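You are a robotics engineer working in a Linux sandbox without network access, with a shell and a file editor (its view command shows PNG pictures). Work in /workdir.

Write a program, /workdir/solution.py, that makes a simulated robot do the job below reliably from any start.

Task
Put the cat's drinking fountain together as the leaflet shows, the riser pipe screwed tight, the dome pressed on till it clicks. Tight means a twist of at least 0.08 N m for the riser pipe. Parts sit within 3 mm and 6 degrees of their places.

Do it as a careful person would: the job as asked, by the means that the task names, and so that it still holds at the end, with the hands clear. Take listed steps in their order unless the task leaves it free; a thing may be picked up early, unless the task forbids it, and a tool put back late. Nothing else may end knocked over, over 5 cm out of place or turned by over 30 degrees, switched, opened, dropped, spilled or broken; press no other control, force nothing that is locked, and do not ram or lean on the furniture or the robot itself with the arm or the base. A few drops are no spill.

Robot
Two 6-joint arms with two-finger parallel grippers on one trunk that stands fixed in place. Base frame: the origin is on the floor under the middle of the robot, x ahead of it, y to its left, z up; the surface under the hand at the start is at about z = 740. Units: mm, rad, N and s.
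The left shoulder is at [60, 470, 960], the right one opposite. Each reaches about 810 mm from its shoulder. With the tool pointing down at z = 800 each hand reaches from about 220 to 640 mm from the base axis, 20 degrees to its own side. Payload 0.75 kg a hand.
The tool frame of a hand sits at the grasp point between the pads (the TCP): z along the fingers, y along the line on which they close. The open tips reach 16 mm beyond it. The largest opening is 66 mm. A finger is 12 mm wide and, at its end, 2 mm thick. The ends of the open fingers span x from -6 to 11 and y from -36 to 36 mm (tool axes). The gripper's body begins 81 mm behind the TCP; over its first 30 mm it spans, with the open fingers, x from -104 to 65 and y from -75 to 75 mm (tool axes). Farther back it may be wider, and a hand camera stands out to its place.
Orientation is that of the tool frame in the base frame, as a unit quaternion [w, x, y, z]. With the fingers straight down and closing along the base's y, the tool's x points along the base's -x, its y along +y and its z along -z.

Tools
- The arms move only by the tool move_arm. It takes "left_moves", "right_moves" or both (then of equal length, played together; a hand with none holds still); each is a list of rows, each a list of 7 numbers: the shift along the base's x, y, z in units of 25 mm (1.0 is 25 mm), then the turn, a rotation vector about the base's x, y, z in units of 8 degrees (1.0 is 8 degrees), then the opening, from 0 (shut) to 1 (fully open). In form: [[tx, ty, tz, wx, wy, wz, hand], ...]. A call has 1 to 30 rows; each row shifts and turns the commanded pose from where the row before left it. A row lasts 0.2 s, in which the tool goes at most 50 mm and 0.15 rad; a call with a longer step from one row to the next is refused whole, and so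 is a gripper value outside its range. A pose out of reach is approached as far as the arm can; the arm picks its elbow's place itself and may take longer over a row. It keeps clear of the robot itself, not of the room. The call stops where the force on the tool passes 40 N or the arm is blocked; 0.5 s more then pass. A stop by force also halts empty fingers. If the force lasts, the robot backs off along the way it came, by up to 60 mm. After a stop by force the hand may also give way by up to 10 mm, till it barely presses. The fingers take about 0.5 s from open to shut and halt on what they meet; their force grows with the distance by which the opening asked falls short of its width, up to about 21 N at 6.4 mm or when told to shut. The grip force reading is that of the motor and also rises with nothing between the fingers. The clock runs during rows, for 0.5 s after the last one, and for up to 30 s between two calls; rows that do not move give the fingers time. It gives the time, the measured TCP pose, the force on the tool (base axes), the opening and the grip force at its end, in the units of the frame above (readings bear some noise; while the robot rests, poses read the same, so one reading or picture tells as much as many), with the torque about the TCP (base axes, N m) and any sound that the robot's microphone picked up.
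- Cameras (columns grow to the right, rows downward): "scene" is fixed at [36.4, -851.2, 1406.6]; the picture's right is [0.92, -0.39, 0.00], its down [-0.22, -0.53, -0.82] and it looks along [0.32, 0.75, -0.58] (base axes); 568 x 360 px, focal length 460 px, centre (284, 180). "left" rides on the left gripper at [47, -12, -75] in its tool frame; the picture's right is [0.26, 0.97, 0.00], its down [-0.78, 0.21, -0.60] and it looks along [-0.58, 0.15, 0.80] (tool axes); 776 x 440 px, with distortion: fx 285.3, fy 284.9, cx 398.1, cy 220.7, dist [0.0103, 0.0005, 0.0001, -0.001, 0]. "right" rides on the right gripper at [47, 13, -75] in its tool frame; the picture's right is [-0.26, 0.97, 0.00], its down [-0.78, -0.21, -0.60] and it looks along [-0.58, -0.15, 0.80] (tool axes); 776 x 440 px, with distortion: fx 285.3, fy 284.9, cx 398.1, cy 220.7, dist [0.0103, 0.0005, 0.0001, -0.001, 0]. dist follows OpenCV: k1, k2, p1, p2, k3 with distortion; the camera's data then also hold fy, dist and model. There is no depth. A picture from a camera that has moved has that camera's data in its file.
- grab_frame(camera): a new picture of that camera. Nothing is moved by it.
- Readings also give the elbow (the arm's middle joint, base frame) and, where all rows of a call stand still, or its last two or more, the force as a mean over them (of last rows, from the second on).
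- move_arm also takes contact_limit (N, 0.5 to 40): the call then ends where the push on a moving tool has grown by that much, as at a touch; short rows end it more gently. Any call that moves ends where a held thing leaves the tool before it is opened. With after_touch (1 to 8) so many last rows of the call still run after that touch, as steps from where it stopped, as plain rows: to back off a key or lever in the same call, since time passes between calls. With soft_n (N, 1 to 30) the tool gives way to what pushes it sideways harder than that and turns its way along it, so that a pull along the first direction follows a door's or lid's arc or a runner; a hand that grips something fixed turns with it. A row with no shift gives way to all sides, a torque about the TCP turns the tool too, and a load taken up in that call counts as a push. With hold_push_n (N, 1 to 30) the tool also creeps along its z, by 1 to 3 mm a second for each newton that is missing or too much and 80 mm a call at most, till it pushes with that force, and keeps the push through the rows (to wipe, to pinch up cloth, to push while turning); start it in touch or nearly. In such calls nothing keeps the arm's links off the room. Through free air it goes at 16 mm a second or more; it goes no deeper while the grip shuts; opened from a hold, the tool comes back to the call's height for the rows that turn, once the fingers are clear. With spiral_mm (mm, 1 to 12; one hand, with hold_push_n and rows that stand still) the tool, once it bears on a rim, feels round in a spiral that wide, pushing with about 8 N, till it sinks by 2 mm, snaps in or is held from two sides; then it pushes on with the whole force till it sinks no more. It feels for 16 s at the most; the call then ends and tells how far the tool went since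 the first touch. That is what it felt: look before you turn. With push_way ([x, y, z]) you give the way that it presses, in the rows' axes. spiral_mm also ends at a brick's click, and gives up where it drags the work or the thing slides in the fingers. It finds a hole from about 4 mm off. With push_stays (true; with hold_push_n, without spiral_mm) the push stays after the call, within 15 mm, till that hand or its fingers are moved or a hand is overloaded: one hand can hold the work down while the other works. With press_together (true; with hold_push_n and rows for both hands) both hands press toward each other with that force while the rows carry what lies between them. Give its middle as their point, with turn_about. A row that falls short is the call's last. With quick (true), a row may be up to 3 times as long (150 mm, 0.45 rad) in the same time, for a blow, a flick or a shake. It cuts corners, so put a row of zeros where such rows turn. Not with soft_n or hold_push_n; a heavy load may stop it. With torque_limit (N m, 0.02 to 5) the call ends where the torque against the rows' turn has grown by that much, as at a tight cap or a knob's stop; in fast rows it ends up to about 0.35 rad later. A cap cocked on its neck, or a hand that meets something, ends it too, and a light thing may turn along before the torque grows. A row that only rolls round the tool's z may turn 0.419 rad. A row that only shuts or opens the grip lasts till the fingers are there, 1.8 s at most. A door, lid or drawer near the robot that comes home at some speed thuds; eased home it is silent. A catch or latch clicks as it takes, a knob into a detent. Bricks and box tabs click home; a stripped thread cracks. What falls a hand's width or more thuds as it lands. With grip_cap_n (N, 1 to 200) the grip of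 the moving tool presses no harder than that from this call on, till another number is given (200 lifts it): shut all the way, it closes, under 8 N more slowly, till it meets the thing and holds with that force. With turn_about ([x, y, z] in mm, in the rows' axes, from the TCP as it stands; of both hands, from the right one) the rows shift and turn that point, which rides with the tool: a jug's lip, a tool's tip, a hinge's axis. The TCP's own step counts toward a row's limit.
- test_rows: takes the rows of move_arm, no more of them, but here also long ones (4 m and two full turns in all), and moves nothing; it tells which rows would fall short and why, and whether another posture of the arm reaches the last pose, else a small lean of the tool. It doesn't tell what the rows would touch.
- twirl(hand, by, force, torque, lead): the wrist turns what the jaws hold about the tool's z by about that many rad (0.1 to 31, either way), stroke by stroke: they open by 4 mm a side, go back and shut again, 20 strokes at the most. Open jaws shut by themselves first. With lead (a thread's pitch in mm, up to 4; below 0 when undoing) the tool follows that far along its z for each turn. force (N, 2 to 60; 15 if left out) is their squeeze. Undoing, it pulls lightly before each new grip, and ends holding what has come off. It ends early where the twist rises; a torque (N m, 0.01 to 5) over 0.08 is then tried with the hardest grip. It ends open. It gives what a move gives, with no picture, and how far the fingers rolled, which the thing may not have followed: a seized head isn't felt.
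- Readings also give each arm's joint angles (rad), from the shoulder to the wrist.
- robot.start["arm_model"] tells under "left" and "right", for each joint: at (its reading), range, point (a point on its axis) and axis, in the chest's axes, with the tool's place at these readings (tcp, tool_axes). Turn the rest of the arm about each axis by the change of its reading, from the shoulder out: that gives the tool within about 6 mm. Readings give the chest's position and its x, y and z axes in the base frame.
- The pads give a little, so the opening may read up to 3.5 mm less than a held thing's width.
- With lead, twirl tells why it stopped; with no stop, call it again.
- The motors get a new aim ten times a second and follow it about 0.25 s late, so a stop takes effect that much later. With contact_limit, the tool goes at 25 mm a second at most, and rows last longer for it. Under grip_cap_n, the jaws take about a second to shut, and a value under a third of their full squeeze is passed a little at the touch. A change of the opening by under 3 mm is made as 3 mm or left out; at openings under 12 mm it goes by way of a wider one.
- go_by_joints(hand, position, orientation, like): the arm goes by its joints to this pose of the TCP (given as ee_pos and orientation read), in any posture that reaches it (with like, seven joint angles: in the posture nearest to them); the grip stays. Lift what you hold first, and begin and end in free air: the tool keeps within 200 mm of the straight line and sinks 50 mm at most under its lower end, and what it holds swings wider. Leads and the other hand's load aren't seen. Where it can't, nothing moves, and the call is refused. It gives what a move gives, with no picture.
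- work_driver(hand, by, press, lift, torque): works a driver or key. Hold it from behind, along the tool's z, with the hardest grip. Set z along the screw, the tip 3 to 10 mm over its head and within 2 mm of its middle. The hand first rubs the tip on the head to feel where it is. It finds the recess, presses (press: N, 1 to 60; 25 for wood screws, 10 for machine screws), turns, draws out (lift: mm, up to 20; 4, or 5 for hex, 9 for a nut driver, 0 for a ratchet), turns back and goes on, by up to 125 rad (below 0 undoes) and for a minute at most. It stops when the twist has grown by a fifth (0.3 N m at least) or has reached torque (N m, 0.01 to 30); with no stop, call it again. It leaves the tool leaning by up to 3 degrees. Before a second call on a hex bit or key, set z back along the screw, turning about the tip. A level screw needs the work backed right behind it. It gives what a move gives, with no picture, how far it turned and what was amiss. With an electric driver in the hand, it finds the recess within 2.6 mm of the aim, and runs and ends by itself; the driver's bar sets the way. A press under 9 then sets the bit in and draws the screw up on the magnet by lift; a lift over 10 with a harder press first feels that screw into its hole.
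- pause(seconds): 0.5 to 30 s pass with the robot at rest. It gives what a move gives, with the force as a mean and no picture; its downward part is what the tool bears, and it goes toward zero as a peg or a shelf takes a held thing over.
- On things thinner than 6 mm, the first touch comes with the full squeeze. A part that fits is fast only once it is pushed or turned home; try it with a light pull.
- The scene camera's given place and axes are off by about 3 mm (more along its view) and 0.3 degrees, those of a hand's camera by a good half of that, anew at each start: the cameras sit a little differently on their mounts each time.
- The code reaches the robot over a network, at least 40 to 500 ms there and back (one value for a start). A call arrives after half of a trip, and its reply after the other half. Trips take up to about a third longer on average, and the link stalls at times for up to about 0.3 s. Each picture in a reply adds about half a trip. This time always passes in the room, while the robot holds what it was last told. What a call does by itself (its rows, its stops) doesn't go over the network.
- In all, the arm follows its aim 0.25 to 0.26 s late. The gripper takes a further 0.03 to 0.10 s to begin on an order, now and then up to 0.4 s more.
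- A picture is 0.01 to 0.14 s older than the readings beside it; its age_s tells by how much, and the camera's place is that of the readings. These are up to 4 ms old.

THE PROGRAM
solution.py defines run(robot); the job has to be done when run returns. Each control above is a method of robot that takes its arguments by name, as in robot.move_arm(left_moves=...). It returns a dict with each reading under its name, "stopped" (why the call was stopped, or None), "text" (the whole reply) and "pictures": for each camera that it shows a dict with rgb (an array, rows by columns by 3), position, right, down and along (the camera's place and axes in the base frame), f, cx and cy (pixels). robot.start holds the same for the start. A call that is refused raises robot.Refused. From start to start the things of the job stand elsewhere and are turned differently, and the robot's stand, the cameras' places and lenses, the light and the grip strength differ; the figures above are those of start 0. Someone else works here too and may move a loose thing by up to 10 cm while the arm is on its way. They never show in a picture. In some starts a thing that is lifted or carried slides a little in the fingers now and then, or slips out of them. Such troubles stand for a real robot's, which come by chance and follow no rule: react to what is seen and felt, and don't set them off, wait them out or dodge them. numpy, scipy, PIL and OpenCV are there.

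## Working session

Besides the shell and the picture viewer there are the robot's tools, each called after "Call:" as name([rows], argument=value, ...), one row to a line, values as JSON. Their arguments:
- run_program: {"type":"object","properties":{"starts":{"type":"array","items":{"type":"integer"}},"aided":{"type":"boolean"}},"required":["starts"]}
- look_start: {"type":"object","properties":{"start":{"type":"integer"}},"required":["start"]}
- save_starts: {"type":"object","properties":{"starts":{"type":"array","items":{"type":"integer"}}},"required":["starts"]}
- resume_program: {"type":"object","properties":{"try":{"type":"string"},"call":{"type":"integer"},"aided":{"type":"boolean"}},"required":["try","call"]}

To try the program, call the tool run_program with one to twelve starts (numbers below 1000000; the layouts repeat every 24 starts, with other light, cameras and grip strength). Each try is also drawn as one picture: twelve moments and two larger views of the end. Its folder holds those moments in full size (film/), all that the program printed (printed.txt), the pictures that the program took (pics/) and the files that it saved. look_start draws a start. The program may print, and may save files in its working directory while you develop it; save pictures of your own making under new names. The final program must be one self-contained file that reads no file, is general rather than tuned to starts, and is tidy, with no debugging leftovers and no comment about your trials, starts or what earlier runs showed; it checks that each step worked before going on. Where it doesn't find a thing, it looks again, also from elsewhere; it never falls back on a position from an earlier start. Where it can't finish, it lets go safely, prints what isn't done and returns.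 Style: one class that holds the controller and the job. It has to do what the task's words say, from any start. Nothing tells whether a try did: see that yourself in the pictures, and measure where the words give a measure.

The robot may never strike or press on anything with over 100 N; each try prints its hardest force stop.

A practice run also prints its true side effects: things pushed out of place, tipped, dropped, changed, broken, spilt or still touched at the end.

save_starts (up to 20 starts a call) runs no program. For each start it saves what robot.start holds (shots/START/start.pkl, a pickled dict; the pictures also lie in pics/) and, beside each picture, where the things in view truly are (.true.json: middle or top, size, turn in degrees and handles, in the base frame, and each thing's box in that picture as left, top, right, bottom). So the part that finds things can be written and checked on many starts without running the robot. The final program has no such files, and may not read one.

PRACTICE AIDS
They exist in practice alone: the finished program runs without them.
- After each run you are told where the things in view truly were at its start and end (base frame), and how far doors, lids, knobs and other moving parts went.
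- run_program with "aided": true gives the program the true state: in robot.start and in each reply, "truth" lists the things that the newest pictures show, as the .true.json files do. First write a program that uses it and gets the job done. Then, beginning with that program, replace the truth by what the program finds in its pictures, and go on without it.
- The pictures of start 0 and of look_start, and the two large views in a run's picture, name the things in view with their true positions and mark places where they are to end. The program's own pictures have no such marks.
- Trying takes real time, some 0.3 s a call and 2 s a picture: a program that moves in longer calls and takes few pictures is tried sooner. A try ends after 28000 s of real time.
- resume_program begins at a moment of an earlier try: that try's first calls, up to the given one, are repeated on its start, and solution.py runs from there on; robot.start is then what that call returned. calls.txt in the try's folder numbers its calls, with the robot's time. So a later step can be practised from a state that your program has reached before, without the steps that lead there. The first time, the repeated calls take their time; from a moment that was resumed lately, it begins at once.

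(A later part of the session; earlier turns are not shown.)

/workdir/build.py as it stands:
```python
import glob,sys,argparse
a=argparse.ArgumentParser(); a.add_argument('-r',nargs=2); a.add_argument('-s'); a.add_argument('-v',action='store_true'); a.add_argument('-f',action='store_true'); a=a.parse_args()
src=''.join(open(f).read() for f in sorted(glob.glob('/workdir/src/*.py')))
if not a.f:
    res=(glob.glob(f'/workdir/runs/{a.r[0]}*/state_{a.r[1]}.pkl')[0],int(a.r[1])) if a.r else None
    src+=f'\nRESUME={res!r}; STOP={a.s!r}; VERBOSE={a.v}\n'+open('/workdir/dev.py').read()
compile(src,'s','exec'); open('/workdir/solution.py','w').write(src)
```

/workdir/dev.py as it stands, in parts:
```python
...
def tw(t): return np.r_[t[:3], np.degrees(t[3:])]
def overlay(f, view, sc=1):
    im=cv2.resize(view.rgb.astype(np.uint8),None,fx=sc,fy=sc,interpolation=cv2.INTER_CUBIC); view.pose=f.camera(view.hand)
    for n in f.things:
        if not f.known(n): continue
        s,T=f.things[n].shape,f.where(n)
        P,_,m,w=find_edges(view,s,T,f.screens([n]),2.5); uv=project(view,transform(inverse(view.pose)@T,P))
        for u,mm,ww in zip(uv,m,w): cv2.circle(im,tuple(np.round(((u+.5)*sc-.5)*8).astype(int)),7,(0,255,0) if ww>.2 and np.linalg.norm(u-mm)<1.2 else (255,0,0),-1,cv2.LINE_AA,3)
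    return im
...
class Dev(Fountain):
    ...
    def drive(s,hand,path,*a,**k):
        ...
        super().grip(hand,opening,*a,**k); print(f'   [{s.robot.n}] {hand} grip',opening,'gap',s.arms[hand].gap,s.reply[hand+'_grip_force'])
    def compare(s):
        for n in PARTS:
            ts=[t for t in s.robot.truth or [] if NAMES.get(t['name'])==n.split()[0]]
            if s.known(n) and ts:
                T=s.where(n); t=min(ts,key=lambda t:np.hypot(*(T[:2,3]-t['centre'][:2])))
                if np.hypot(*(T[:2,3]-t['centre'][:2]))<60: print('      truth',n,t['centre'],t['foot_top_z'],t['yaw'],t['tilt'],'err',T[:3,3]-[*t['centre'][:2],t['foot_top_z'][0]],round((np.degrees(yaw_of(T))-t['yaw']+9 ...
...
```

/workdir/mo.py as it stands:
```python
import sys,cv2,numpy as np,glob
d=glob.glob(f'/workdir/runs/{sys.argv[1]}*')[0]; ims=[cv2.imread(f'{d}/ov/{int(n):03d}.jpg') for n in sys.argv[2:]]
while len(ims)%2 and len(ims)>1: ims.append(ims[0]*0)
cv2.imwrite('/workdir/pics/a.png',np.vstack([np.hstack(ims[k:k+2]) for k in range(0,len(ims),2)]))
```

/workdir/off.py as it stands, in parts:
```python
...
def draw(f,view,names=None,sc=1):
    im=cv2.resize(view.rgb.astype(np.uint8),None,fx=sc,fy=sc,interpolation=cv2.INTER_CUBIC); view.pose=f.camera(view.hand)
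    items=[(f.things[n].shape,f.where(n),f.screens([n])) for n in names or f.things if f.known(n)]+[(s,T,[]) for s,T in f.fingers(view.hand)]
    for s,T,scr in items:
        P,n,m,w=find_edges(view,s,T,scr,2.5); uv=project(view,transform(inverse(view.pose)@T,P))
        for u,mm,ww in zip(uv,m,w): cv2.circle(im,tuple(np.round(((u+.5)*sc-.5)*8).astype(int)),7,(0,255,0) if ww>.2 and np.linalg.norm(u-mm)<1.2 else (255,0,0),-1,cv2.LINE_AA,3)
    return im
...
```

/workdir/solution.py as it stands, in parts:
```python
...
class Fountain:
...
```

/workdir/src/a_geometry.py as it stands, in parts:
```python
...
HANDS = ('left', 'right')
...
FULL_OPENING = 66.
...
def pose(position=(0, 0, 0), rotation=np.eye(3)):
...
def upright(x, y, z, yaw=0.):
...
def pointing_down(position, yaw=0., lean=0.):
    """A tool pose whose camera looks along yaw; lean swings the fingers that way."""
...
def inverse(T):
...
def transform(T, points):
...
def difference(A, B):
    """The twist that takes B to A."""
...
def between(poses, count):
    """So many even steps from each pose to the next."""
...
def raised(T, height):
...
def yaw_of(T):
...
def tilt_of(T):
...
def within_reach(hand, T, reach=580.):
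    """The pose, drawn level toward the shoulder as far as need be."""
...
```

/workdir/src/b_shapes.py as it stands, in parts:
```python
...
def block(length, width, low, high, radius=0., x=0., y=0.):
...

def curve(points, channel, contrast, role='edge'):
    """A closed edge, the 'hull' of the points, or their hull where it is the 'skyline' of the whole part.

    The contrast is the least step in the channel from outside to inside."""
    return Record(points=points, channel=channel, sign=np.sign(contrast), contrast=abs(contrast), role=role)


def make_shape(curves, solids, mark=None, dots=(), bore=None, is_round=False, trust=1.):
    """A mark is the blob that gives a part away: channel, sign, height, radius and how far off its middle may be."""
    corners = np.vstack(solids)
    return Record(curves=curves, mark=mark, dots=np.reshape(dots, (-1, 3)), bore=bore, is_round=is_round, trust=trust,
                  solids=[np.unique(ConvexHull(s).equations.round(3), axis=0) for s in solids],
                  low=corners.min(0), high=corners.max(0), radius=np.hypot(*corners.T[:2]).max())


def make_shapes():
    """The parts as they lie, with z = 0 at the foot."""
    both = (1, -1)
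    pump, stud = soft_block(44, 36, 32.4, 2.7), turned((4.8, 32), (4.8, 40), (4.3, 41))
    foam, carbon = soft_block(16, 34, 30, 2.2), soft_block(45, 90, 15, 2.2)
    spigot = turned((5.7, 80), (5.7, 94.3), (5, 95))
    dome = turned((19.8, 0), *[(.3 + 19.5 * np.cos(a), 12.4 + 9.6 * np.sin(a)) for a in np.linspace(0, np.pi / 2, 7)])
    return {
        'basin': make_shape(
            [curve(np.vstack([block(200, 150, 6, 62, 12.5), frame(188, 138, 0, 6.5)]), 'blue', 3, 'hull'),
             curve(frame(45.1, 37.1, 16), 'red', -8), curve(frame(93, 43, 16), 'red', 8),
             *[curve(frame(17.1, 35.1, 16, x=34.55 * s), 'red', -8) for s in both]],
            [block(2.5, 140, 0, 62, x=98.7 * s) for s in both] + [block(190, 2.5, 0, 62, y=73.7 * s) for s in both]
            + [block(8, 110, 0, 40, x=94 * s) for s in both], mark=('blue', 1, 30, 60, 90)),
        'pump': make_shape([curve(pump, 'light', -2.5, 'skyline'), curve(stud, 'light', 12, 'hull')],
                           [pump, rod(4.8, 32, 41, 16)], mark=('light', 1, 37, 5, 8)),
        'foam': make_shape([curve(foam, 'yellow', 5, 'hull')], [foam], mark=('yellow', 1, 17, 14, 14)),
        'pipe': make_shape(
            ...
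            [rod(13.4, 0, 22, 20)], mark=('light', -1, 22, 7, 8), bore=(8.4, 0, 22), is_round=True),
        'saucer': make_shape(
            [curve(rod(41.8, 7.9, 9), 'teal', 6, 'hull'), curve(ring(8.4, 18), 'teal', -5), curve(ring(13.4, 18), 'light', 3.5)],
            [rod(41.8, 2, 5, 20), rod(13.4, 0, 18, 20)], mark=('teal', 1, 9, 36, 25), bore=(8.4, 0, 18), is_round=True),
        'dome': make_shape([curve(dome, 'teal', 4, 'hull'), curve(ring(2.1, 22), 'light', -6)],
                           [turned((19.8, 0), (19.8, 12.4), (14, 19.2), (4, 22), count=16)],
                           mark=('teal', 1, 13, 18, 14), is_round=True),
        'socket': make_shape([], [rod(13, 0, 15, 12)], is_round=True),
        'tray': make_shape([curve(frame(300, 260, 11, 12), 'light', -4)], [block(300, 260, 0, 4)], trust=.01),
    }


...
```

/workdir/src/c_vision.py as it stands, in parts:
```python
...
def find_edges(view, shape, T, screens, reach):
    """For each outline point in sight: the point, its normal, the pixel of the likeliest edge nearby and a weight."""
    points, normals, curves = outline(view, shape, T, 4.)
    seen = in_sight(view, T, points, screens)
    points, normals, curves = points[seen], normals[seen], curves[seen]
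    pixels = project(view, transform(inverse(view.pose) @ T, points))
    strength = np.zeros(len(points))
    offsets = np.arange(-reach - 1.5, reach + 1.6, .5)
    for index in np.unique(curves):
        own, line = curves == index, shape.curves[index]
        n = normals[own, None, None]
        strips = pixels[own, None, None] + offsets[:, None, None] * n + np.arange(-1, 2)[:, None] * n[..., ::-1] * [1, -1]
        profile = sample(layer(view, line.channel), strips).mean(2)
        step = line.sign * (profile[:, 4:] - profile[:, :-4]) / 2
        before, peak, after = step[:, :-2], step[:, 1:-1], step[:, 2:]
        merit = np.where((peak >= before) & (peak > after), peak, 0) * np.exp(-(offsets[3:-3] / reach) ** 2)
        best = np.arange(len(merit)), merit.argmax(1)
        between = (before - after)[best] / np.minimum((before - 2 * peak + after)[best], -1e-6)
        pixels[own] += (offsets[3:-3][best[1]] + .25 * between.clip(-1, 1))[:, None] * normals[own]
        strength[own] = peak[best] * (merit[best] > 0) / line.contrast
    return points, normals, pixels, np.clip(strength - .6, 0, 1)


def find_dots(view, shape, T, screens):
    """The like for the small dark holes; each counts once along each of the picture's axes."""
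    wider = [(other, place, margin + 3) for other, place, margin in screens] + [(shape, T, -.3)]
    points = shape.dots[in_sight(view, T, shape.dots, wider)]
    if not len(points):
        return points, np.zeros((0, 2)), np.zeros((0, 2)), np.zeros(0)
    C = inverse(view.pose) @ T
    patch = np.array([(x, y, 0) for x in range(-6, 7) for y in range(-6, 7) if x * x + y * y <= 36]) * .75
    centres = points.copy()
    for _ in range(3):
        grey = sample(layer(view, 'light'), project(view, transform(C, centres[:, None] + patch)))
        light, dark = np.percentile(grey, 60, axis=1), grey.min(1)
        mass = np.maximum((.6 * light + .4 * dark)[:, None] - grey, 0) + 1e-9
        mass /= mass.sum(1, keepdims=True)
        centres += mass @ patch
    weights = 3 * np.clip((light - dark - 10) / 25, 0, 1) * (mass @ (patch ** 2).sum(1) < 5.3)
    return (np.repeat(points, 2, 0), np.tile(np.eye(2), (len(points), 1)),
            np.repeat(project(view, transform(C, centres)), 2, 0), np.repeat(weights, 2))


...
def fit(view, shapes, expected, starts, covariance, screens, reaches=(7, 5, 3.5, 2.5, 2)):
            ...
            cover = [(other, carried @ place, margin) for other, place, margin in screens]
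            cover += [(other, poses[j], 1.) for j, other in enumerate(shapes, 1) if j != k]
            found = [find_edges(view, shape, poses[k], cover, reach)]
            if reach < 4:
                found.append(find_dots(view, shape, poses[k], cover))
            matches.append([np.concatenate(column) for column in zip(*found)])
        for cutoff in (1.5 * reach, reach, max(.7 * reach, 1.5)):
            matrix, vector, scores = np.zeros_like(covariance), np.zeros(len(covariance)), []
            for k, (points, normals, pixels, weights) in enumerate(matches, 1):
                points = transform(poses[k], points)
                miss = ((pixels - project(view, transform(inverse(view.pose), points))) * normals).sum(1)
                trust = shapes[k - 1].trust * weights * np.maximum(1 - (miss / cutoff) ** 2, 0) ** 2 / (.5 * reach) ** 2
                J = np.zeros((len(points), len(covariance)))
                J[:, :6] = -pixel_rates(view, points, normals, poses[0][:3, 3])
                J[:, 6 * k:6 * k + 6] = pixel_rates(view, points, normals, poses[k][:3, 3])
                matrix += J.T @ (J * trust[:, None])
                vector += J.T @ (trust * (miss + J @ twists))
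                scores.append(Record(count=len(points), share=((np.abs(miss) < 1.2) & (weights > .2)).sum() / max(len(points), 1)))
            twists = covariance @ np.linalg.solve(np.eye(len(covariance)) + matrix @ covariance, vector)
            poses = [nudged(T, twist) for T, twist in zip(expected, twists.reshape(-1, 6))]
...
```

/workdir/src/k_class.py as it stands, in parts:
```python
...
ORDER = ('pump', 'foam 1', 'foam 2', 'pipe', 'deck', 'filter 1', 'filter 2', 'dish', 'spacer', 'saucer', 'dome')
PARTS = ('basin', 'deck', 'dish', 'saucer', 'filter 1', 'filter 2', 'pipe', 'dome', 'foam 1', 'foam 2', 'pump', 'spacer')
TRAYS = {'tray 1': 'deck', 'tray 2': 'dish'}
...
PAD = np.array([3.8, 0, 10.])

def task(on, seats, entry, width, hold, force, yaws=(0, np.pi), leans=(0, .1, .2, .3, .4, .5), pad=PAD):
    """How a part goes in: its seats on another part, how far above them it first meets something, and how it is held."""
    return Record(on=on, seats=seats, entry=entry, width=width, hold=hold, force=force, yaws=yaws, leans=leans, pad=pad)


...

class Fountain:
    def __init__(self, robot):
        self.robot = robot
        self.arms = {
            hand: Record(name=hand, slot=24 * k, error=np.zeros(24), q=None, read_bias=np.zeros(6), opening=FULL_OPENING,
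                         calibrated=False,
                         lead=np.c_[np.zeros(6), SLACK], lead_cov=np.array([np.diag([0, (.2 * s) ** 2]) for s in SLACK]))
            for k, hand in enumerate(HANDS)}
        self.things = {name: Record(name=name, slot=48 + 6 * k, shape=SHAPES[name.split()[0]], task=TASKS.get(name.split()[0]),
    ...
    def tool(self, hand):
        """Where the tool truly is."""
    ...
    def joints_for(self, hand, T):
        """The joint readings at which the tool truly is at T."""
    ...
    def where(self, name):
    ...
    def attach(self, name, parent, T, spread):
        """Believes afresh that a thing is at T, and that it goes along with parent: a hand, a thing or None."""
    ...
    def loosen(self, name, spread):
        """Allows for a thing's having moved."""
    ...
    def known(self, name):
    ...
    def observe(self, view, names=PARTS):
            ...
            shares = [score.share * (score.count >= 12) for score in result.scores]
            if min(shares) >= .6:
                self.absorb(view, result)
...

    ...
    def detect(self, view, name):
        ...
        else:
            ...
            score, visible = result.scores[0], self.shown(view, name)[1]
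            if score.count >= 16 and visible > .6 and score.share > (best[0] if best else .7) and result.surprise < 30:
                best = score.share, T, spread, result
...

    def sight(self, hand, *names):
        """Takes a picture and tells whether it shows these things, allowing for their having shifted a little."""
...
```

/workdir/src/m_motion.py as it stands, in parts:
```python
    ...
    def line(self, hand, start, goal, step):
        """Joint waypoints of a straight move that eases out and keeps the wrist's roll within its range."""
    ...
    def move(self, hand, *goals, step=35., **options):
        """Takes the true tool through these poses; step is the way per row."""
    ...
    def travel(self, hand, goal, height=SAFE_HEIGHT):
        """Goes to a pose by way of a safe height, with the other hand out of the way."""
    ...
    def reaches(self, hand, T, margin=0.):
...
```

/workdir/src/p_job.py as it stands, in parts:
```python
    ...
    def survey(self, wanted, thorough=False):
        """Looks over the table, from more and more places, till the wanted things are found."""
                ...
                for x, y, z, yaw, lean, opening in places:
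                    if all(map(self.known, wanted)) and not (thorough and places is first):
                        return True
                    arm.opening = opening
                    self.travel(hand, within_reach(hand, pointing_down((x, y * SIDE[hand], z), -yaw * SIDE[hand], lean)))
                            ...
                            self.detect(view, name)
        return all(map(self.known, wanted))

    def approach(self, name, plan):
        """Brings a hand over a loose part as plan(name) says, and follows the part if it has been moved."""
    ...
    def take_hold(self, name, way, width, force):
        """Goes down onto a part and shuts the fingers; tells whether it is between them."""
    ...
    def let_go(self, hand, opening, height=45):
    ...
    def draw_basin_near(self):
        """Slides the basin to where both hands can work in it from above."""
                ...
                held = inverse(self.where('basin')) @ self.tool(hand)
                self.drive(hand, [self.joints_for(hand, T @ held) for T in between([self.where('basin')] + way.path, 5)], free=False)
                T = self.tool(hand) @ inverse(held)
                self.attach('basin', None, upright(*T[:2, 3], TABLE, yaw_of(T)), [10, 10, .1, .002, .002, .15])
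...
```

View /workdir/pics/a.png

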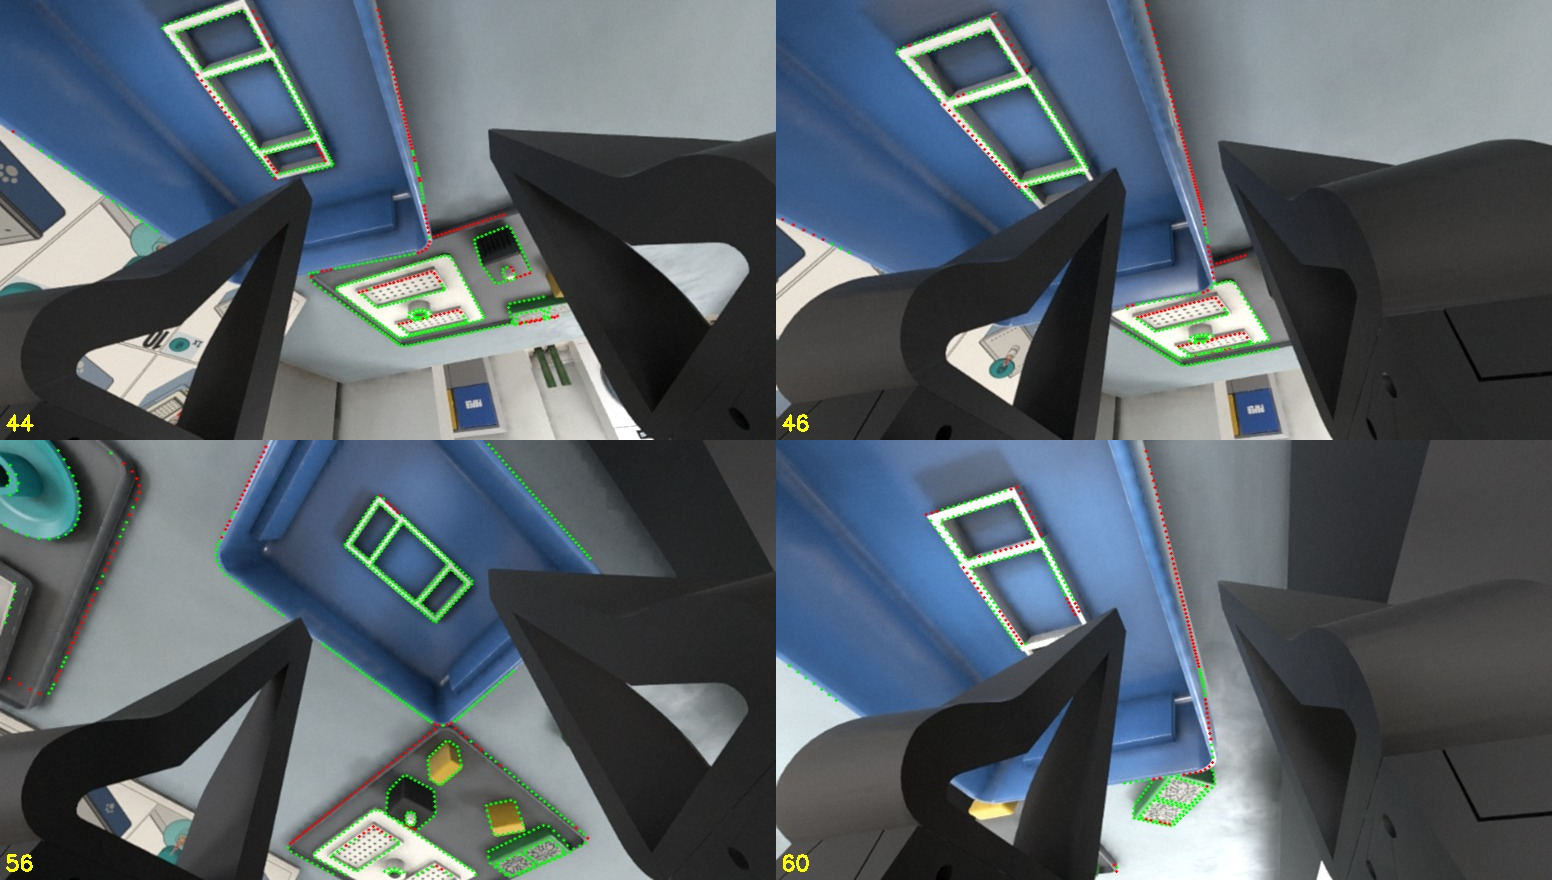

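View /workdir/runs/013_start0/film.png

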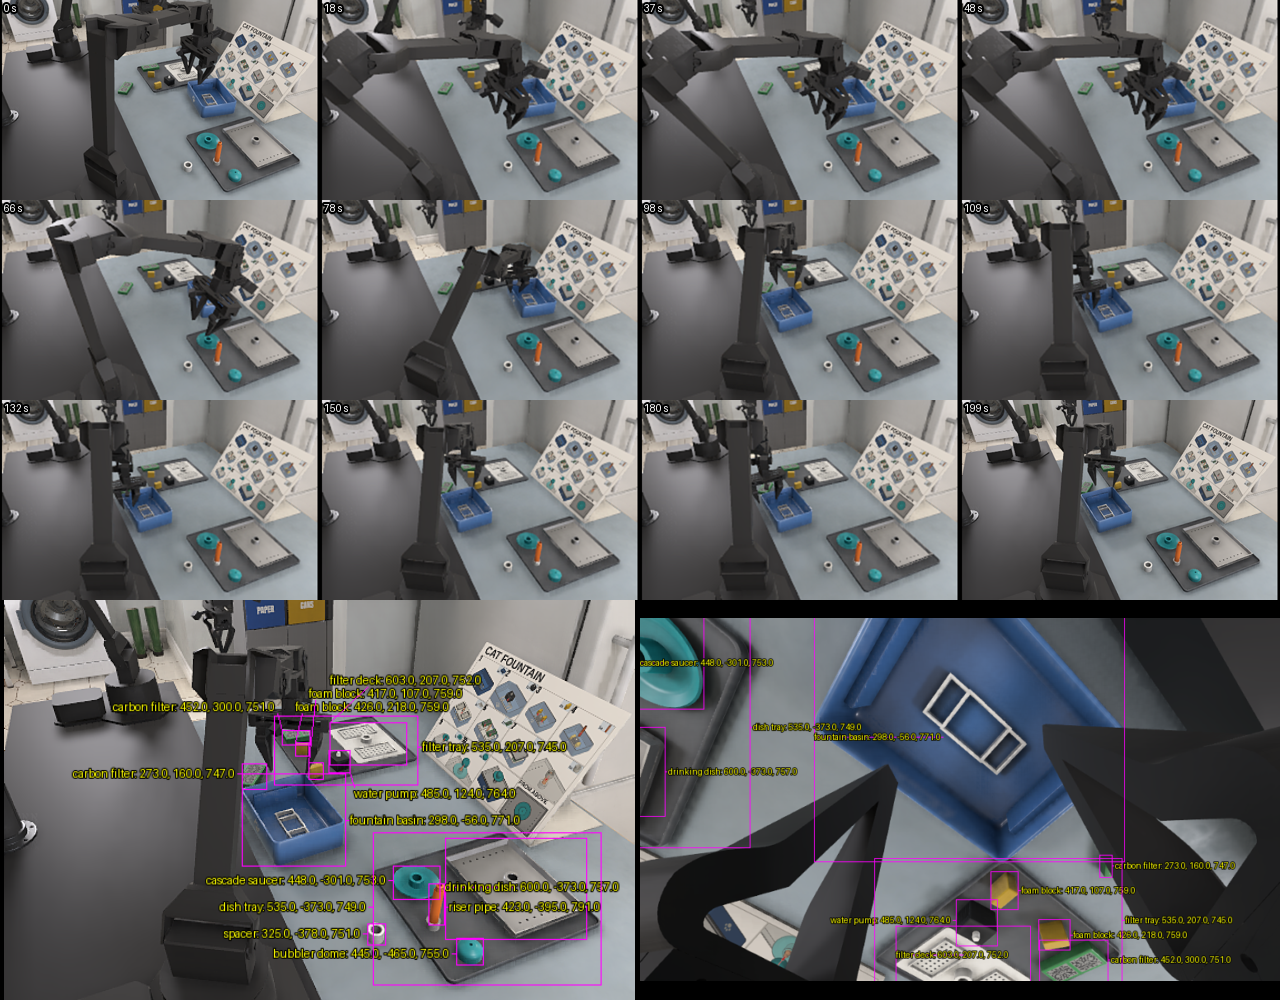

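```bash
cd /workdir
python - <<'E'
p='src/b_shapes.py'; s=open(p).read()
s=s.replace("def curve(points, channel, contrast, role='edge'):","def curve(points, channel, contrast, role='edge', trust=1.):")
s=s.replace("contrast=abs(contrast), role=role)","contrast=abs(contrast), role=role, trust=trust)")
s=s.replace("is_round=False, trust=1.):","is_round=False):").replace("is_round=is_round, trust=trust,","is_round=is_round,")
s=s.replace("'light', -4)], [block(300, 260, 0, 4)], trust=.01)","'light', -4, trust=.01)], [block(300, 260, 0, 4)])")
s=s.replace("'blue', 3, 'hull')","'blue', 3, 'hull', .15)")
open(p,'w').write(s)
p='src/c_vision.py'; s=open(p).read()
s=s.replace("    return points, normals, pixels, np.clip(strength - .6, 0, 1)","    return points, normals, pixels, np.clip(strength - .6, 0, 1), np.array([line.trust for line in shape.curves])[curves]")
s=s.replace("the pixel of the likeliest edge nearby and a weight.","the likeliest edge pixel nearby, its clarity and trust.")
s=s.replace("return points, np.zeros((0, 2)), np.zeros((0, 2)), np.zeros(0)","return points, np.zeros((0, 2)), np.zeros((0, 2)), np.zeros(0), np.zeros(0)")
s=s.replace("weights = 3 * np.clip(","weights = np.clip(").replace("np.repeat(weights, 2))","np.repeat(weights, 2), np.full(2 * len(points), 3.))")
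s=s.replace("for k, (points, normals, pixels, weights) in enumerate(matches, 1):","for k, (points, normals, pixels, weights, trust) in enumerate(matches, 1):")
s=s.replace("trust = shapes[k - 1].trust * weights *","trust = trust * weights *")
open(p,'w').write(s)
p='src/k_class.py'; s=open(p).read()
s=s.replace("if min(shares) >= .6:","if min(shares) >= .55:")
s=s.replace("if score.count >= 16 and visible > .6 and score.share > (best[0] if best else .7) and result.surprise < 30:",
"enough = visible > .4 and score.share > .8 if name in TRAYS else visible > .6 and score.share > .7\n            if enough and score.count >= 16 and result.surprise < 30 and not (best and best[0] > score.share):")
a=s.index("def task("); b=s.index("class Fountain")
s=s[:a]+'''def task(on, seats, gates, width, hold, force, yaws=(0, np.pi), leans=(0, .1, .2, .3, .4, .5), pad=PAD):
    """How a part goes in: its seats on another part, the heights above them at which it may catch, and how it is held."""
    return Record(on=on, seats=seats, gates=gates, width=width, hold=hold, force=force, yaws=yaws, leans=leans, pad=pad)


ROUND = np.arange(24) * np.pi / 12
TASKS = {
    'pump': task('basin', [(0, 0, 4)], [12], 36, (0, 0, 22), 200),
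    'foam': task('basin', [(34.55, 0, 4), (-34.55, 0, 4)], [12], 34, (0, 0, 21), 4),
    'pipe': task('pump', [(0, 0, 32.4)], [9], 16, (0, 0, 72), 200, ROUND, (0,), np.array([0, 0, 10.])),
    'deck': task('basin', [(0, 0, 40)], [91, 80, 22], 30, (0, 0, 13), 200, ROUND),
    'filter': task('deck', [(55, 0, 4.6), (-55, 0, 4.6)], [4.2], 45, (-20, 0, 10), 12, (np.pi / 2, -np.pi / 2), (.26, .35, .45)),
    'dish': task('basin', [(0, 0, 57)], [74, 63, 5], 29.4, (0, 0, 19), 200, ROUND),
    'spacer': task('dish', [(0, 0, 26)], [48, 37], 26.8, (0, 0, 13), 15, ROUND),
    'saucer': task('spacer', [(0, 0, 22)], [26, 15], 26.8, (0, 0, 14), 15, ROUND),
    'dome': task('pipe', [(0, 0, 87)], [8], 39.6, (0, 0, 9), 200, ROUND),
}


'''+s[b:]
open(p,'w').write(s)
p='src/p_job.py'; s=open(p).read()
s=s.replace('''                self.drive(hand, [self.joints_for(hand, T @ held) for T in between([self.where('basin')] + way.path, 5)], free=False)
''','''                self.drive(hand, [self.joints_for(hand, T @ held) for T in between([self.where('basin')] + way.path, 4)], free=False)
                goal = way.path[-1] @ held
                lag = difference(goal, self.tool(hand))[:2].clip(-30, 30)
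                self.drive(hand, [self.joints_for(hand, pose((*lag * s, 0)) @ goal) for s in (.3, .6, .9)], free=False)
''')
s=s.replace("< 572:","< 575:")
s=s.replace('''                    if all(map(self.known, wanted)) and not (thorough and places is first):
                        return True
''','''                    if all(self.known(name) or name in TRAYS for name in wanted) and not (thorough and places is first):
                        return True
''').replace("        return all(map(self.known, wanted))\n","        return all(self.known(name) or name in TRAYS for name in wanted)\n")
open(p,'w').write(s)
E
sed -i 's/P,_,m,w=find_edges/P,_,m,w,_=find_edges/' dev.py; sed -i 's/P,n,m,w=find_edges/P,n,m,w,_=find_edges/' off.py
cat > src/q_parts.py <<'E'
    # ------------------------------------------------------------------------------------------- parts

    def plan_grip(self, name):
        """The easiest hand, hold and seat for a part that leave the fingers room at both ends."""
        thing = self.things[name]
        task, start, base = thing.task, self.where(name), self.where(thing.task.on)
        taken = [self.things[other].seat[:3, 3] for other in self.done if self.things[other].task is task]
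        seats = [upright(*place, turn) for place in task.seats if not any(np.allclose(place, other) for other in taken)
                 for turn in (ROUND[::2] if thing.shape.is_round else (0, np.pi))]
        ways = []
        for hand, yaw, lean in product(HANDS, task.yaws, task.leans):
            grip = upright(0, 0, 0, yaw) @ pointing_down(task.hold, 0, lean) @ pose(-task.pad)
            if self.reaches(hand, start @ grip, .03) and self.reaches(hand, raised(start @ grip, 25), .01):
                q = self.joints_for(hand, start @ grip)
                for seat in seats:
                    if all(self.reaches(hand, raised(base @ seat @ grip, h), .03) for h in (0, task.gates[0] + 20)):
                        r = self.joints_for(hand, base @ seat @ grip)
                        cost = 60 * lean + 3 * (abs(q[5]) + abs(r[5])) + 10 * (abs(q[3]) + abs(r[3])) + 10 / q[2] + 10 / r[2]
                        ways.append(Record(cost=cost, hand=hand, grip=grip, seat=seat))
        best = None
        for way in sorted(ways, key=lambda way: way.cost):
            if best and way.cost > best.cost:
                break
            way.opening = min(task.width + 16, FULL_OPENING)
            room = min(self.room(start @ way.grip, way.opening, [name]), self.room(base @ way.seat @ way.grip, task.width + 6, [name]))
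            way.cost += 8 * max(0, 5 - room)
            if not best or way.cost < best.cost:
                best = way
        if not best:
            raise RuntimeError(f"I can't reach the {name}")
        return best

    def pick(self, name):
        """Takes a part up and sees how it lies in the fingers; gives the hand, or None if that failed."""
        thing = self.things[name]
        way = self.approach(name, self.plan_grip)
        hand, thing.seat = way.hand, way.seat
        if not self.take_hold(name, way, thing.task.width, thing.task.force):
            self.let_go(hand, way.opening)
            return None
        held = inverse(self.tool(hand)) @ self.where(name)
        held[1, 3] = 0
        if name == 'pipe' and not self.known('socket'):
            self.attach('socket', None, self.where(name), np.zeros(6))
        self.attach(name, hand, self.tool(hand) @ held, [1, 1, 1, .015, .015, .015])
        self.move(hand, within_reach(hand, raised(self.tool(hand), 25), 592), step=8, free=False)
        self.move(hand, within_reach(hand, raised(self.tool(hand), 30)), step=15)
        return hand if self.sight(hand, name) else None

    def seat(self, name, height=0.):
        """Where a part belongs, or so far above it; what goes over the pipe follows the pipe."""
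        thing = self.things[name]
        T = raised(self.where(thing.task.on) @ thing.seat, height)
        if thing.shape.bore:
            pipe = self.where('pipe')
            T[:2, 3] = transform(pipe, (0, 0, min(T[2, 3] - pipe[2, 3], 95)))[:2]
        return T

    def offset_from_seat(self, name):
        T = self.where(name)
        height = T[2, 3] - self.seat(name)[2, 3]
        return difference(T, self.seat(name, height)) + [0, 0, height, 0, 0, 0]

    def holding(self, name, height, aside=(0, 0)):
        """The tool's pose that has a held part so far above its seat."""
        return pose((*aside, 0)) @ self.seat(name, height) @ inverse(self.things[name].offset)

    def line_up(self, hand, name, height):
        """Holds a part over its seat, by sight."""
        for _ in range(4):
            self.move(hand, self.holding(name, height), step=6)
            self.loosen(name, [.2, .2, .2, .003, .003, .003])
            if not self.sight(hand, name):
                return False
            miss = self.offset_from_seat(name)
            if np.linalg.norm(miss[:2]) < 1 and np.linalg.norm(miss[3:]) < .02:
                break
        return True

    def lower_past(self, hand, name, gate):
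        """Lowers a held part past a height at which it may catch, rubbing it round gently if it does."""
        for radius in (0, 1.5, 2.5, 3.5, 0, 2, 3, 4.5):
            aim = max(gate - 6, -3)
            if radius:
                circle = [self.holding(name, aim, radius * np.array([np.cos(a), np.sin(a)])) for a in np.arange(13) * np.pi / 5]
                self.drive(hand, [self.joints_for(hand, T) for T in circle + [self.holding(name, aim)]], free=False)
            else:
                self.move(hand, self.holding(name, aim), step=3, free=False)
            if self.offset_from_seat(name)[2] < gate - 2.5:
                return True
            self.loosen(name, [.5, .5, .5, .015, .015, .01])
            if not self.sight(hand, name) or radius == 3.5 and not self.line_up(hand, name, gate + 3):
                return False
        return False

    def put(self, hand, name):
        """Carries a held part over and lowers it onto its seat."""
        task = self.things[name].task
        self.travel(hand, self.holding(name, task.gates[0] + 20))
        self.loosen(name, [.5, .5, .5, .01, .01, .01])
        if not self.sight(hand, name) or not self.line_up(hand, name, task.gates[0] + 5):
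            return False
        for before, gate in zip([0] + task.gates, task.gates):
            if before - gate > 20:
                self.move(hand, self.holding(name, gate + 4), step=5, free=False)
            if not self.lower_past(hand, name, gate):
                return False
        self.move(hand, self.holding(name, -4), step=4, free=False)
        return True

    def release(self, hand, name):
        thing = self.things[name]
        self.attach(name, thing.task.on, self.where(name), [1, 1, 1, .02, .02, .02])
        self.loosen('basin', [.5, .5, 0, 0, 0, .004])
        self.let_go(hand, min(thing.task.width + 7, FULL_OPENING))

    def seated(self, hand, name):
        self.arms[hand].opening = FULL_OPENING
        self.move(hand, within_reach(hand, raised(self.tool(hand), 25)))
        if not self.sight(hand, name):
            return False
        miss = self.offset_from_seat(name)
        return np.linalg.norm(miss[:3]) < 2.3 and np.linalg.norm(miss[3:]) < .06

    def install(self, name):
        for _ in range(2):
            hand = self.pick(name)
            if hand:
                self.put(hand, name)
                self.release(hand, name)
                if self.seated(hand, name):
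                    self.done.append(name)
                    return
                break
        raise RuntimeError(f"I can't fit the {name}")

E
cat > src/z_run.py <<'E'
    def work(self):
        if not self.known('basin'):
            self.survey(('basin', 'deck', 'dish', *TRAYS) + PARTS[3:], thorough=True)
        if not self.done:
            self.draw_basin_near()
        for name in ORDER[len(self.done):]:
            self.install(name)
E
python - <<'E'
p='/workdir/dev.py'; s=open(p).read()
s=s.replace("    def compare(s):","""    def offset_from_seat(s,name):
        m=super().offset_from_seat(name); print(f'      {name} off seat',tw(m)); return m
    def plan_grip(s,name):
        w=super().plan_grip(name); print('   plan',name,w.hand,'cost',round(w.cost),'lean',round(np.pi-tilt_of(w.grip),2),'seat',w.seat[:3,3],round(yaw_of(w.seat),2),'room',round(s.room(s.where(name)@w.grip,w.opening,[name]),1),round(s.room(s.where(s.things[name].task.on)@w.seat@w.grip,s.things[name].task.width+6,[name]),1)); return w
    def compare(s):""")
s=s.replace("for n in PARTS:\n            ts=","for n in ['basin']+s.done+list(ORDER[len(s.done):][:1]):\n            ts=")
open(p,'w').write(s)
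E
python build.py -s pipe
```

```text
(no output)
```

Call:
run_program(starts=[0], aided=true)

```text
start 0: the program ran to its end; ended at 92 s after 52 calls; force stops 0; side effects: none; picture: runs/014_start0/film.png
truly, at the start (base frame, mm): fountain basin middle [585.0, -87.0, 771.0], turned 80.0 degrees; water pump middle [485.0, 124.0, 764.0], turned -82.0 degrees; foam block middle [426.0, 218.0, 759.0], turned 63.0 degrees; foam block middle [417.0, 107.0, 759.0], turned -84.0 degrees; filter deck middle [603.0, 207.0, 752.0], turned -90.0 degrees; carbon filter middle [452.0, 300.0, 751.0], turned -93.0 degrees; carbon filter middle [273.0, 160.0, 747.0], turned 143.0 degrees; drinking dish middle [600.0, -373.0, 757.0], turned -90.0 degrees; spacer middle [325.0, -378.0, 751.0], turned 77.0 degrees; cascade saucer middle [448.0, -301.0, 753.0], turned -90.0 degrees; riser pipe middle [423.0, -395.0, 791.0], turned -90.0 degrees; bubbler dome middle [445.0, -465.0, 755.0], turned -90.0 degrees; dish tray middle [535.0, -373.0, 749.0], turned -90.0 degrees; filter tray middle [535.0, 207.0, 745.0], turned -90.0 degrees
truly, at the end (base frame, mm): fountain basin middle [286.0, -51.0, 771.0], turned 92.0 degrees; water pump middle [286.0, -51.0, 766.0], turned -88.0 degrees; foam block middle [417.0, 107.0, 759.0], turned -84.0 degrees; filter deck middle [603.0, 207.0, 752.0], turned -90.0 degrees; carbon filter middle [452.0, 300.0, 751.0], turned -93.0 degrees; carbon filter middle [273.0, 160.0, 747.0], turned 143.0 degrees; drinking dish middle [600.0, -373.0, 757.0], turned -90.0 degrees; spacer middle [325.0, -378.0, 751.0], turned 77.0 degrees; cascade saucer middle [448.0, -301.0, 753.0], turned -90.0 degrees; riser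 pipe middle [423.0, -395.0, 791.0], turned -90.0 degrees; bubbler dome middle [445.0, -465.0, 755.0], turned -90.0 degrees; dish tray middle [535.0, -373.0, 749.0], turned -90.0 degrees; filter tray middle [535.0, 207.0, 745.0], turned -90.0 degrees
4] miss [ 0.5 -1.1 -3.2  0.   0.2  0. ] gap 35.4 F [4.4, -3.3, -4.1] t 74.9 
   [41] left at [490.2 120.3 822.8] miss [-0.5  0.4 -4.6  0.2  0.2  0. ] gap 35.4 F [0.2, -0.7, -4.0] t 76.7 
   [42] left saw deck:268/0.95 foam 2:51/1.00 pump:109/0.97 S 3 cam [ 0.  -0.  -0.4 -0.  -0.1 -0. ]
   [43] left at [291.8 -56.4 809.3] miss [ 0.2 -1.7  1.7 -0.5  0.1 -0.1] gap 35.4 F [-5.1, 11.8, 0.9] t 81.9 
   [44] left saw basin:171/0.89 pump:110/0.72 spacer:28/0.57 S 19 cam [-2.   0.4  1.   0.2  0.1  0.1]
   [45] left at [290.4 -56.3 793. ] miss [-0.3 -0.6  0.1  0.1  0.1 -0. ] gap 35.4 F [0.5, -1.6, 1.9] t 83.9 
   [46] left saw basin:165/0.84 pump:110/0.69 S 2 cam [-0.1  0.2  0.2  0.  -0.   0. ]
      pump off seat [-0.3 -0.5 17.4  0.5  0.3 -0.1]
   [47] left at [290.3 -55.3 781. ] miss [-0.3  0.3 -1.   0.3  0.1 -0. ] gap 35.4 F [1.4, -2.3, 1.0] t 86.2 
      pump off seat [-0.4  0.4  5.   0.3  0.1 -0. ]
   [48] left at [290.6 -56.  778.6] miss [ 0.  -0.3  6.6 -0.   0.  -0.1] gap 35.4 F [0.8, -1.3, 12.0] t 88.0 
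   [49] left grip 43 gap 43.2 0.2
   [50] left at [290.5 -57.3 819.9] miss [ 0.2 -0.5  1.6 -0.3 -0.1 -0.1] gap 43.2 F [2.4, -6.5, -2.9] t 90.9 
   [51] left at [289.9 -55.5 843.4] miss [-0.6  1.9 -1.4  0.2  0.1 -0. ] gap 66.1 F [-1.1, 0.1, -4.0] t 92.3 
   [52] left saw basin:221/0.83 saucer:49/0.94 pipe:23/0.74 pump:91/0.86 spacer:27/0.59 S 5 cam [ 0.  -0.1  0.3  0.  -0.  -0. ]
      pump off seat [-0.1  0.9  3.3  0.9 -0.2  0.3]
Traceback (most recent call last):
  File "solution.py", line 1264, in run
    try: f.work()
         ~~~~~~^^
  File "solution.py", line 1189, in work
    self.install(name)
    ~~~~~~~~~~~~^^^^^^
  File "solution.py", line 1257, in install
    super().install(name)
    ~~~~~~~~~~~~~~~^^^^^^
  File "solution.py", line 1181, in install
    raise RuntimeError(f"I can't fit the {name}")
RuntimeError: I can't fit the pump
      truth basin [286.0, -51.0, 771.0] [740.0, 802.0] 92.0 0 err [ 4.5  0.1 -0.1] 0.4
      truth pump [286.0, -51.0, 766.0] [746.0, 787.0] -88.0 0 err [4.4 1.  1.2] 0.7
=== end at call 52, t 92.3
[ 27.5  -2.7  -1.4 -61.7  -1.6 -24.6   0.    0.2  -1.   -4.9   1.3   0.   -0.1   2.6  -1.3   2.5   0.1  -1.2  -0.4   0.6   0.5   1.2  -0.4   0. ] [  0.9 -10.    6.3  -2.2  -1.    6.4   4.   10.8  11.8   1.6   4.4   5.6]
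[ -3.1 -10.1  10.6  15.6 -38.3 -52.5   0.    0.2   1.2   0.5  -5.3   0.   -1.    0.4   0.4  -1.9  -2.5  -0.4  -0.   -0.    0.    0.    0.1   0. ] [ 5.4  1.  -1.1 -9.1  1.3  5.4  4.4 10.8  5.   1.1  1.8  5.2]
```

```bash
cd /workdir; cut -c1-190 runs/014_start0/printed.txt | sed -n '/=== basin/,/\[42\]/p'; python mo.py 014 42 44 46 52
```

```text
=== basin at call 18, t 32.9
   [19] right at [520.3 -70.6 852.1] miss [ 2.8  0.3  3.5  0.3 -0.2 -0.1] gap 66.1 F [-11.6, -8.0, 0.0] t 37.3 
   [20] right saw basin:314/0.74 deck:312/0.73 filter 2:40/0.72 pump:48/0.81 S 3 cam [-0.3  0.5  0.7  0.  -0.1 -0. ]
   [21] right at [517.4 -72.5 817.4] miss [-0.5 -2.2 -0.1 -0.1  0.2 -0.2] gap 36.0 F [-9.5, -6.9, 0.5] t 39.4 
   [22] right saw basin:276/0.66 deck:263/0.65 S 8 cam [-0.   0.2  0.8  0.1 -0.1 -0. ]
   [23] right at [519.6 -70.  805.6] miss [ 1.8  0.2  2.   0.2 -0.3 -0.1] gap 36.0 F [-5.8, -4.2, 1.8] t 41.4 
   [24] right at [518.3 -71.  802.6] miss [ 0.5 -0.8 -1.   0.1 -0.1 -0.2] gap 36.0 F [1.6, 1.4, 0.8] t 42.8 
   [25] right grip 0 gap 3.8 21.5
   [26] right at [238.1 -61.4 797.7] miss [20.7 -9.4 -4.2 -0.8 -0.3 -2.6] gap 4.1 F [10.3, 3.4, 1.6] t 49.4 
   [27] right at [221.5 -54.  797.7] miss [ 23.2 -10.4  -4.6  -0.5  -0.2  -2.4] gap 4.1 F [5.8, -6.1, -0.2] t 50.7 STOPPED
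   [28] right grip 36 gap 35.4 0.0
   [29] right at [219.7 -51.3 798.1] miss [ -0.8   0.6 -45.2   0.3  -0.1   1.5] gap 35.4 F [2.5, 3.2, -0.6] t 53.3 STOPPED
   [30] right at [294.7 -50.1 899.5] miss [-0.3  0.5 -0.5  0.5  0.4  0.1] gap 66.1 F [1.1, 0.7, 1.9] t 57.4 
   [31] right saw basin:332/0.92 deck:136/0.91 saucer:19/1.00 filter 2:58/1.00 foam 1:22/1.00 foam 2:26/1.00 pump:43/1.00 S 9 cam [-0.1 -0.4  1.  -0.1  0.2 -0. ]
      truth basin [286.0, -51.0, 771.0] [740.0, 802.0] 92.0 0 err [ 4.4  1.7 -0.1] 0.5
      truth pump [485.0, 124.0, 764.0] [744.0, 785.0] -82.0 0 err [3.4 2.2 0.2] 0.3
=== pump at call 31, t 57.4
   plan pump left cost 26 lean 0.0 seat [0. 0. 4.] 3.14 room 18.4 25.4
   [32] right at [ 289.1 -399.   989.5] miss [-1.1  1.  -0.2  0.3  0.1  0.4] gap 66.1 F [3.8, 1.7, 0.7] t 62.0 
   [33] left at [490.  122.7 823.1] miss [ 1.   0.2  2.  -0.  -0.4  0.4] gap 66.1 F [0.9, -0.9, 1.9] t 66.6 
   [34] left saw deck:239/0.93 saucer:46/0.76 foam 2:35/1.00 pump:101/0.84 S 6 cam [-0.6 -0.4 -0.6  0.  -0.1 -0.1]
   [35] left at [489.4 122.  789.6] miss [-0.9  0.  -0.4  0.4  0.3  0.1] gap 51.9 F [-3.5, 2.5, 1.2] t 68.6 
   [36] left saw deck:176/0.84 foam 2:31/1.00 pump:130/0.82 S 2 cam [-0.3 -0.   0.1 -0.   0.   0. ]
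   [37] left at [490.9 120.5 778.5] miss [ 0.6 -1.4  2.4 -0.1 -0.   0.2] gap 51.9 F [1.9, -1.0, 2.3] t 70.5 
   [38] left at [490.2 121.1 775.6] miss [-0.1 -0.8 -0.5 -0.1 -0.1 -0.1] gap 51.9 F [5.3, -3.6, -0.5] t 72.0 
   [39] left grip 0 gap 35.4 20.4
   [40] left at [490.7 120.  797.4] miss [ 0.5 -1.1 -3.2  0.   0.2  0. ] gap 35.4 F [4.4, -3.3, -4.1] t 74.9 
   [41] left at [490.2 120.3 822.8] miss [-0.5  0.4 -4.6  0.2  0.2  0. ] gap 35.4 F [0.2, -0.7, -4.0] t 76.7 
   [42] left saw deck:268/0.95 foam 2:51/1.00 pump:109/0.97 S 3 cam [ 0.  -0.  -0.4 -0.  -0.1 -0. ]
```

View /workdir/pics/a.png

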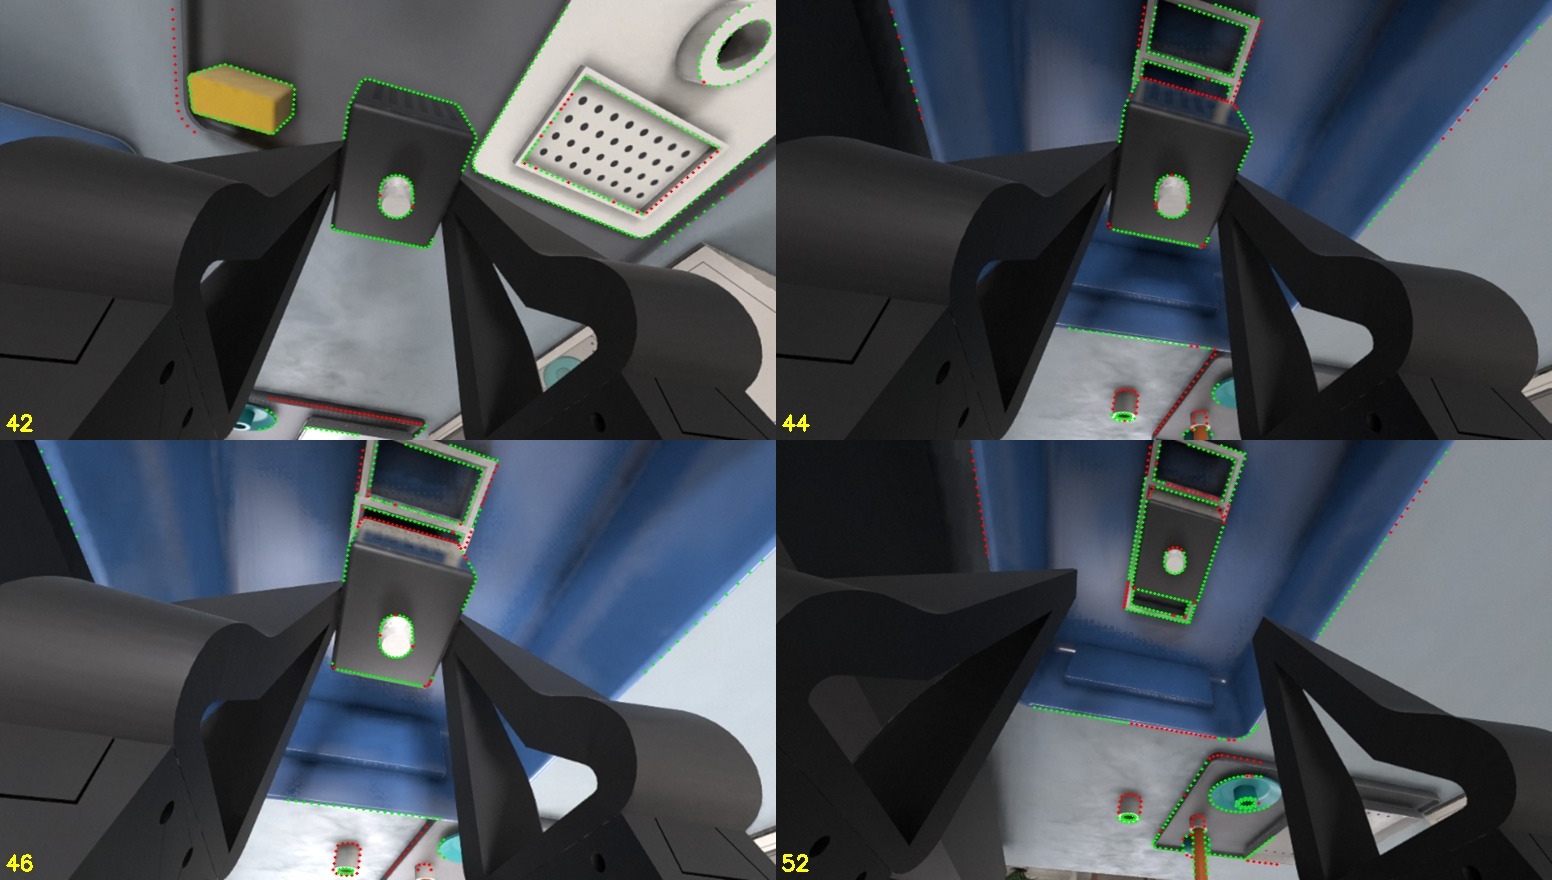

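```bash
cd /workdir; python - <<'E'
import pickle,numpy as np
np.set_printoptions(precision=2,suppress=True,linewidth=200)
st,L=pickle.load(open('runs/014_start0/log.pkl','rb'))
for n,name,k,r in L:
    if n in (27,28,29,30):
        print(n,name,len(k.get('right_moves',[])),np.array(k['right_moves'])[:3,:6]*[25,25,25,8,8,8],r['right_ee_pos'],r['stopped'])
        print([l for l in r['text'].split('\n') if not l.startswith(('left_','right_','chest','clock','truth'))], [k for k in r if not k.startswith(('left_','right_'))])
E
```

```text
27 move_arm 4 [[ 20.53  -9.04  -4.2   -0.7   -0.11  -2.76]
 [-27.46  12.12   4.54   0.78   0.24   2.6 ]
 [ -5.54   3.28  -7.04  -0.67   0.05   0.15]] [220.2, -60.4, 794.9] None
["right hand out of reach, approached as far as the arm can: row 4 (row 4: the arm would meet the robot's body; short by 3.0 mm and 0.0 rad)", "right joints allow a turn about the tool's z of: [0.0, 0.0]"] ['stopped', 'text', 'clock', 'right hand out of reach, approached as far as the arm can', "right joints allow a turn about the tool's z of", 'chest position', 'chest axes', 'truth', 'pictures']
28 move_arm 1 [[0. 0. 0. 0. 0. 0.]] [218.6, -58.4, 795.2] None
["right joints allow a turn about the tool's z of: [0.0, 0.0]"] ['stopped', 'text', 'clock', "right joints allow a turn about the tool's z of", 'chest position', 'chest axes', 'truth', 'pictures']
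29 move_arm 7 [[11.03 -3.56  3.66  0.33  0.1  -2.65]
 [ 0.01 -0.29 11.35 -0.   -0.03 -0.03]
 [ 0.01 -0.29 11.35 -0.   -0.03 -0.03]] [218.3, -57.7, 795.2] None
["right hand out of reach, approached as far as the arm can: row 1 (row 1: the arm would meet the robot's body; short by 9.0 mm and 0.035 rad)", "right joints allow a turn about the tool's z of: [0.0, 0.0]"] ['stopped', 'text', 'clock', 'right hand out of reach, approached as far as the arm can', "right joints allow a turn about the tool's z of", 'chest position', 'chest axes', 'truth', 'pictures']
30 move_arm 18 [[ 3.63  3.08  5.33  0.62 -0.19 -0.85]
 [ 0.03 -0.82 32.01 -0.01 -0.09 -0.07]
 [-0.02 -0.87 32.02 -0.01 -0.08 -0.08]] [294.6, -57.1, 899.7] None
["right joints allow a turn about the tool's z of: [2.967, -3.142]"] ['stopped', 'text', 'clock', "right joints allow a turn about the tool's z of", 'chest position', 'chest axes', 'truth', 'pictures']
```

```bash
cd /workdir; cat src/*.py > solution.py; cat >> solution.py <<'E'

import re
def run(robot):
    f=Fountain(robot); h='right'; a=f.arms[h]
    f.travel(h,pointing_down((340,-30,930),1.,0)); first=True
    for y in (-100,-40,20):
      for z in (765,800,870,930):
        out=[]
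        for yaw in (-90,-45,0,45,90,135,180):
            T=pointing_down((330,y,z),np.radians(yaw),0); M=pointing_down((340,-30,930),(1+np.radians(yaw))/2,0)
            rows=[[*(t[:3]/25),*(np.degrees(t[3:])/8),1] for t in (difference(M,a.aim),difference(T,M))]+[[-8/25,0,0,0,0,0,1]]*26
            r=robot.test_rows(right_moves=rows); t=r['text']
            if first: print(t[:700]); first=False
            m=re.search(r'rows? (\d+)',t); out.append((330-8*(int(m.group(1))-3) if m else 0,'b' if 'body' in t else '?'))
        print(y,z,out)
E
```

```text
(no output)
```

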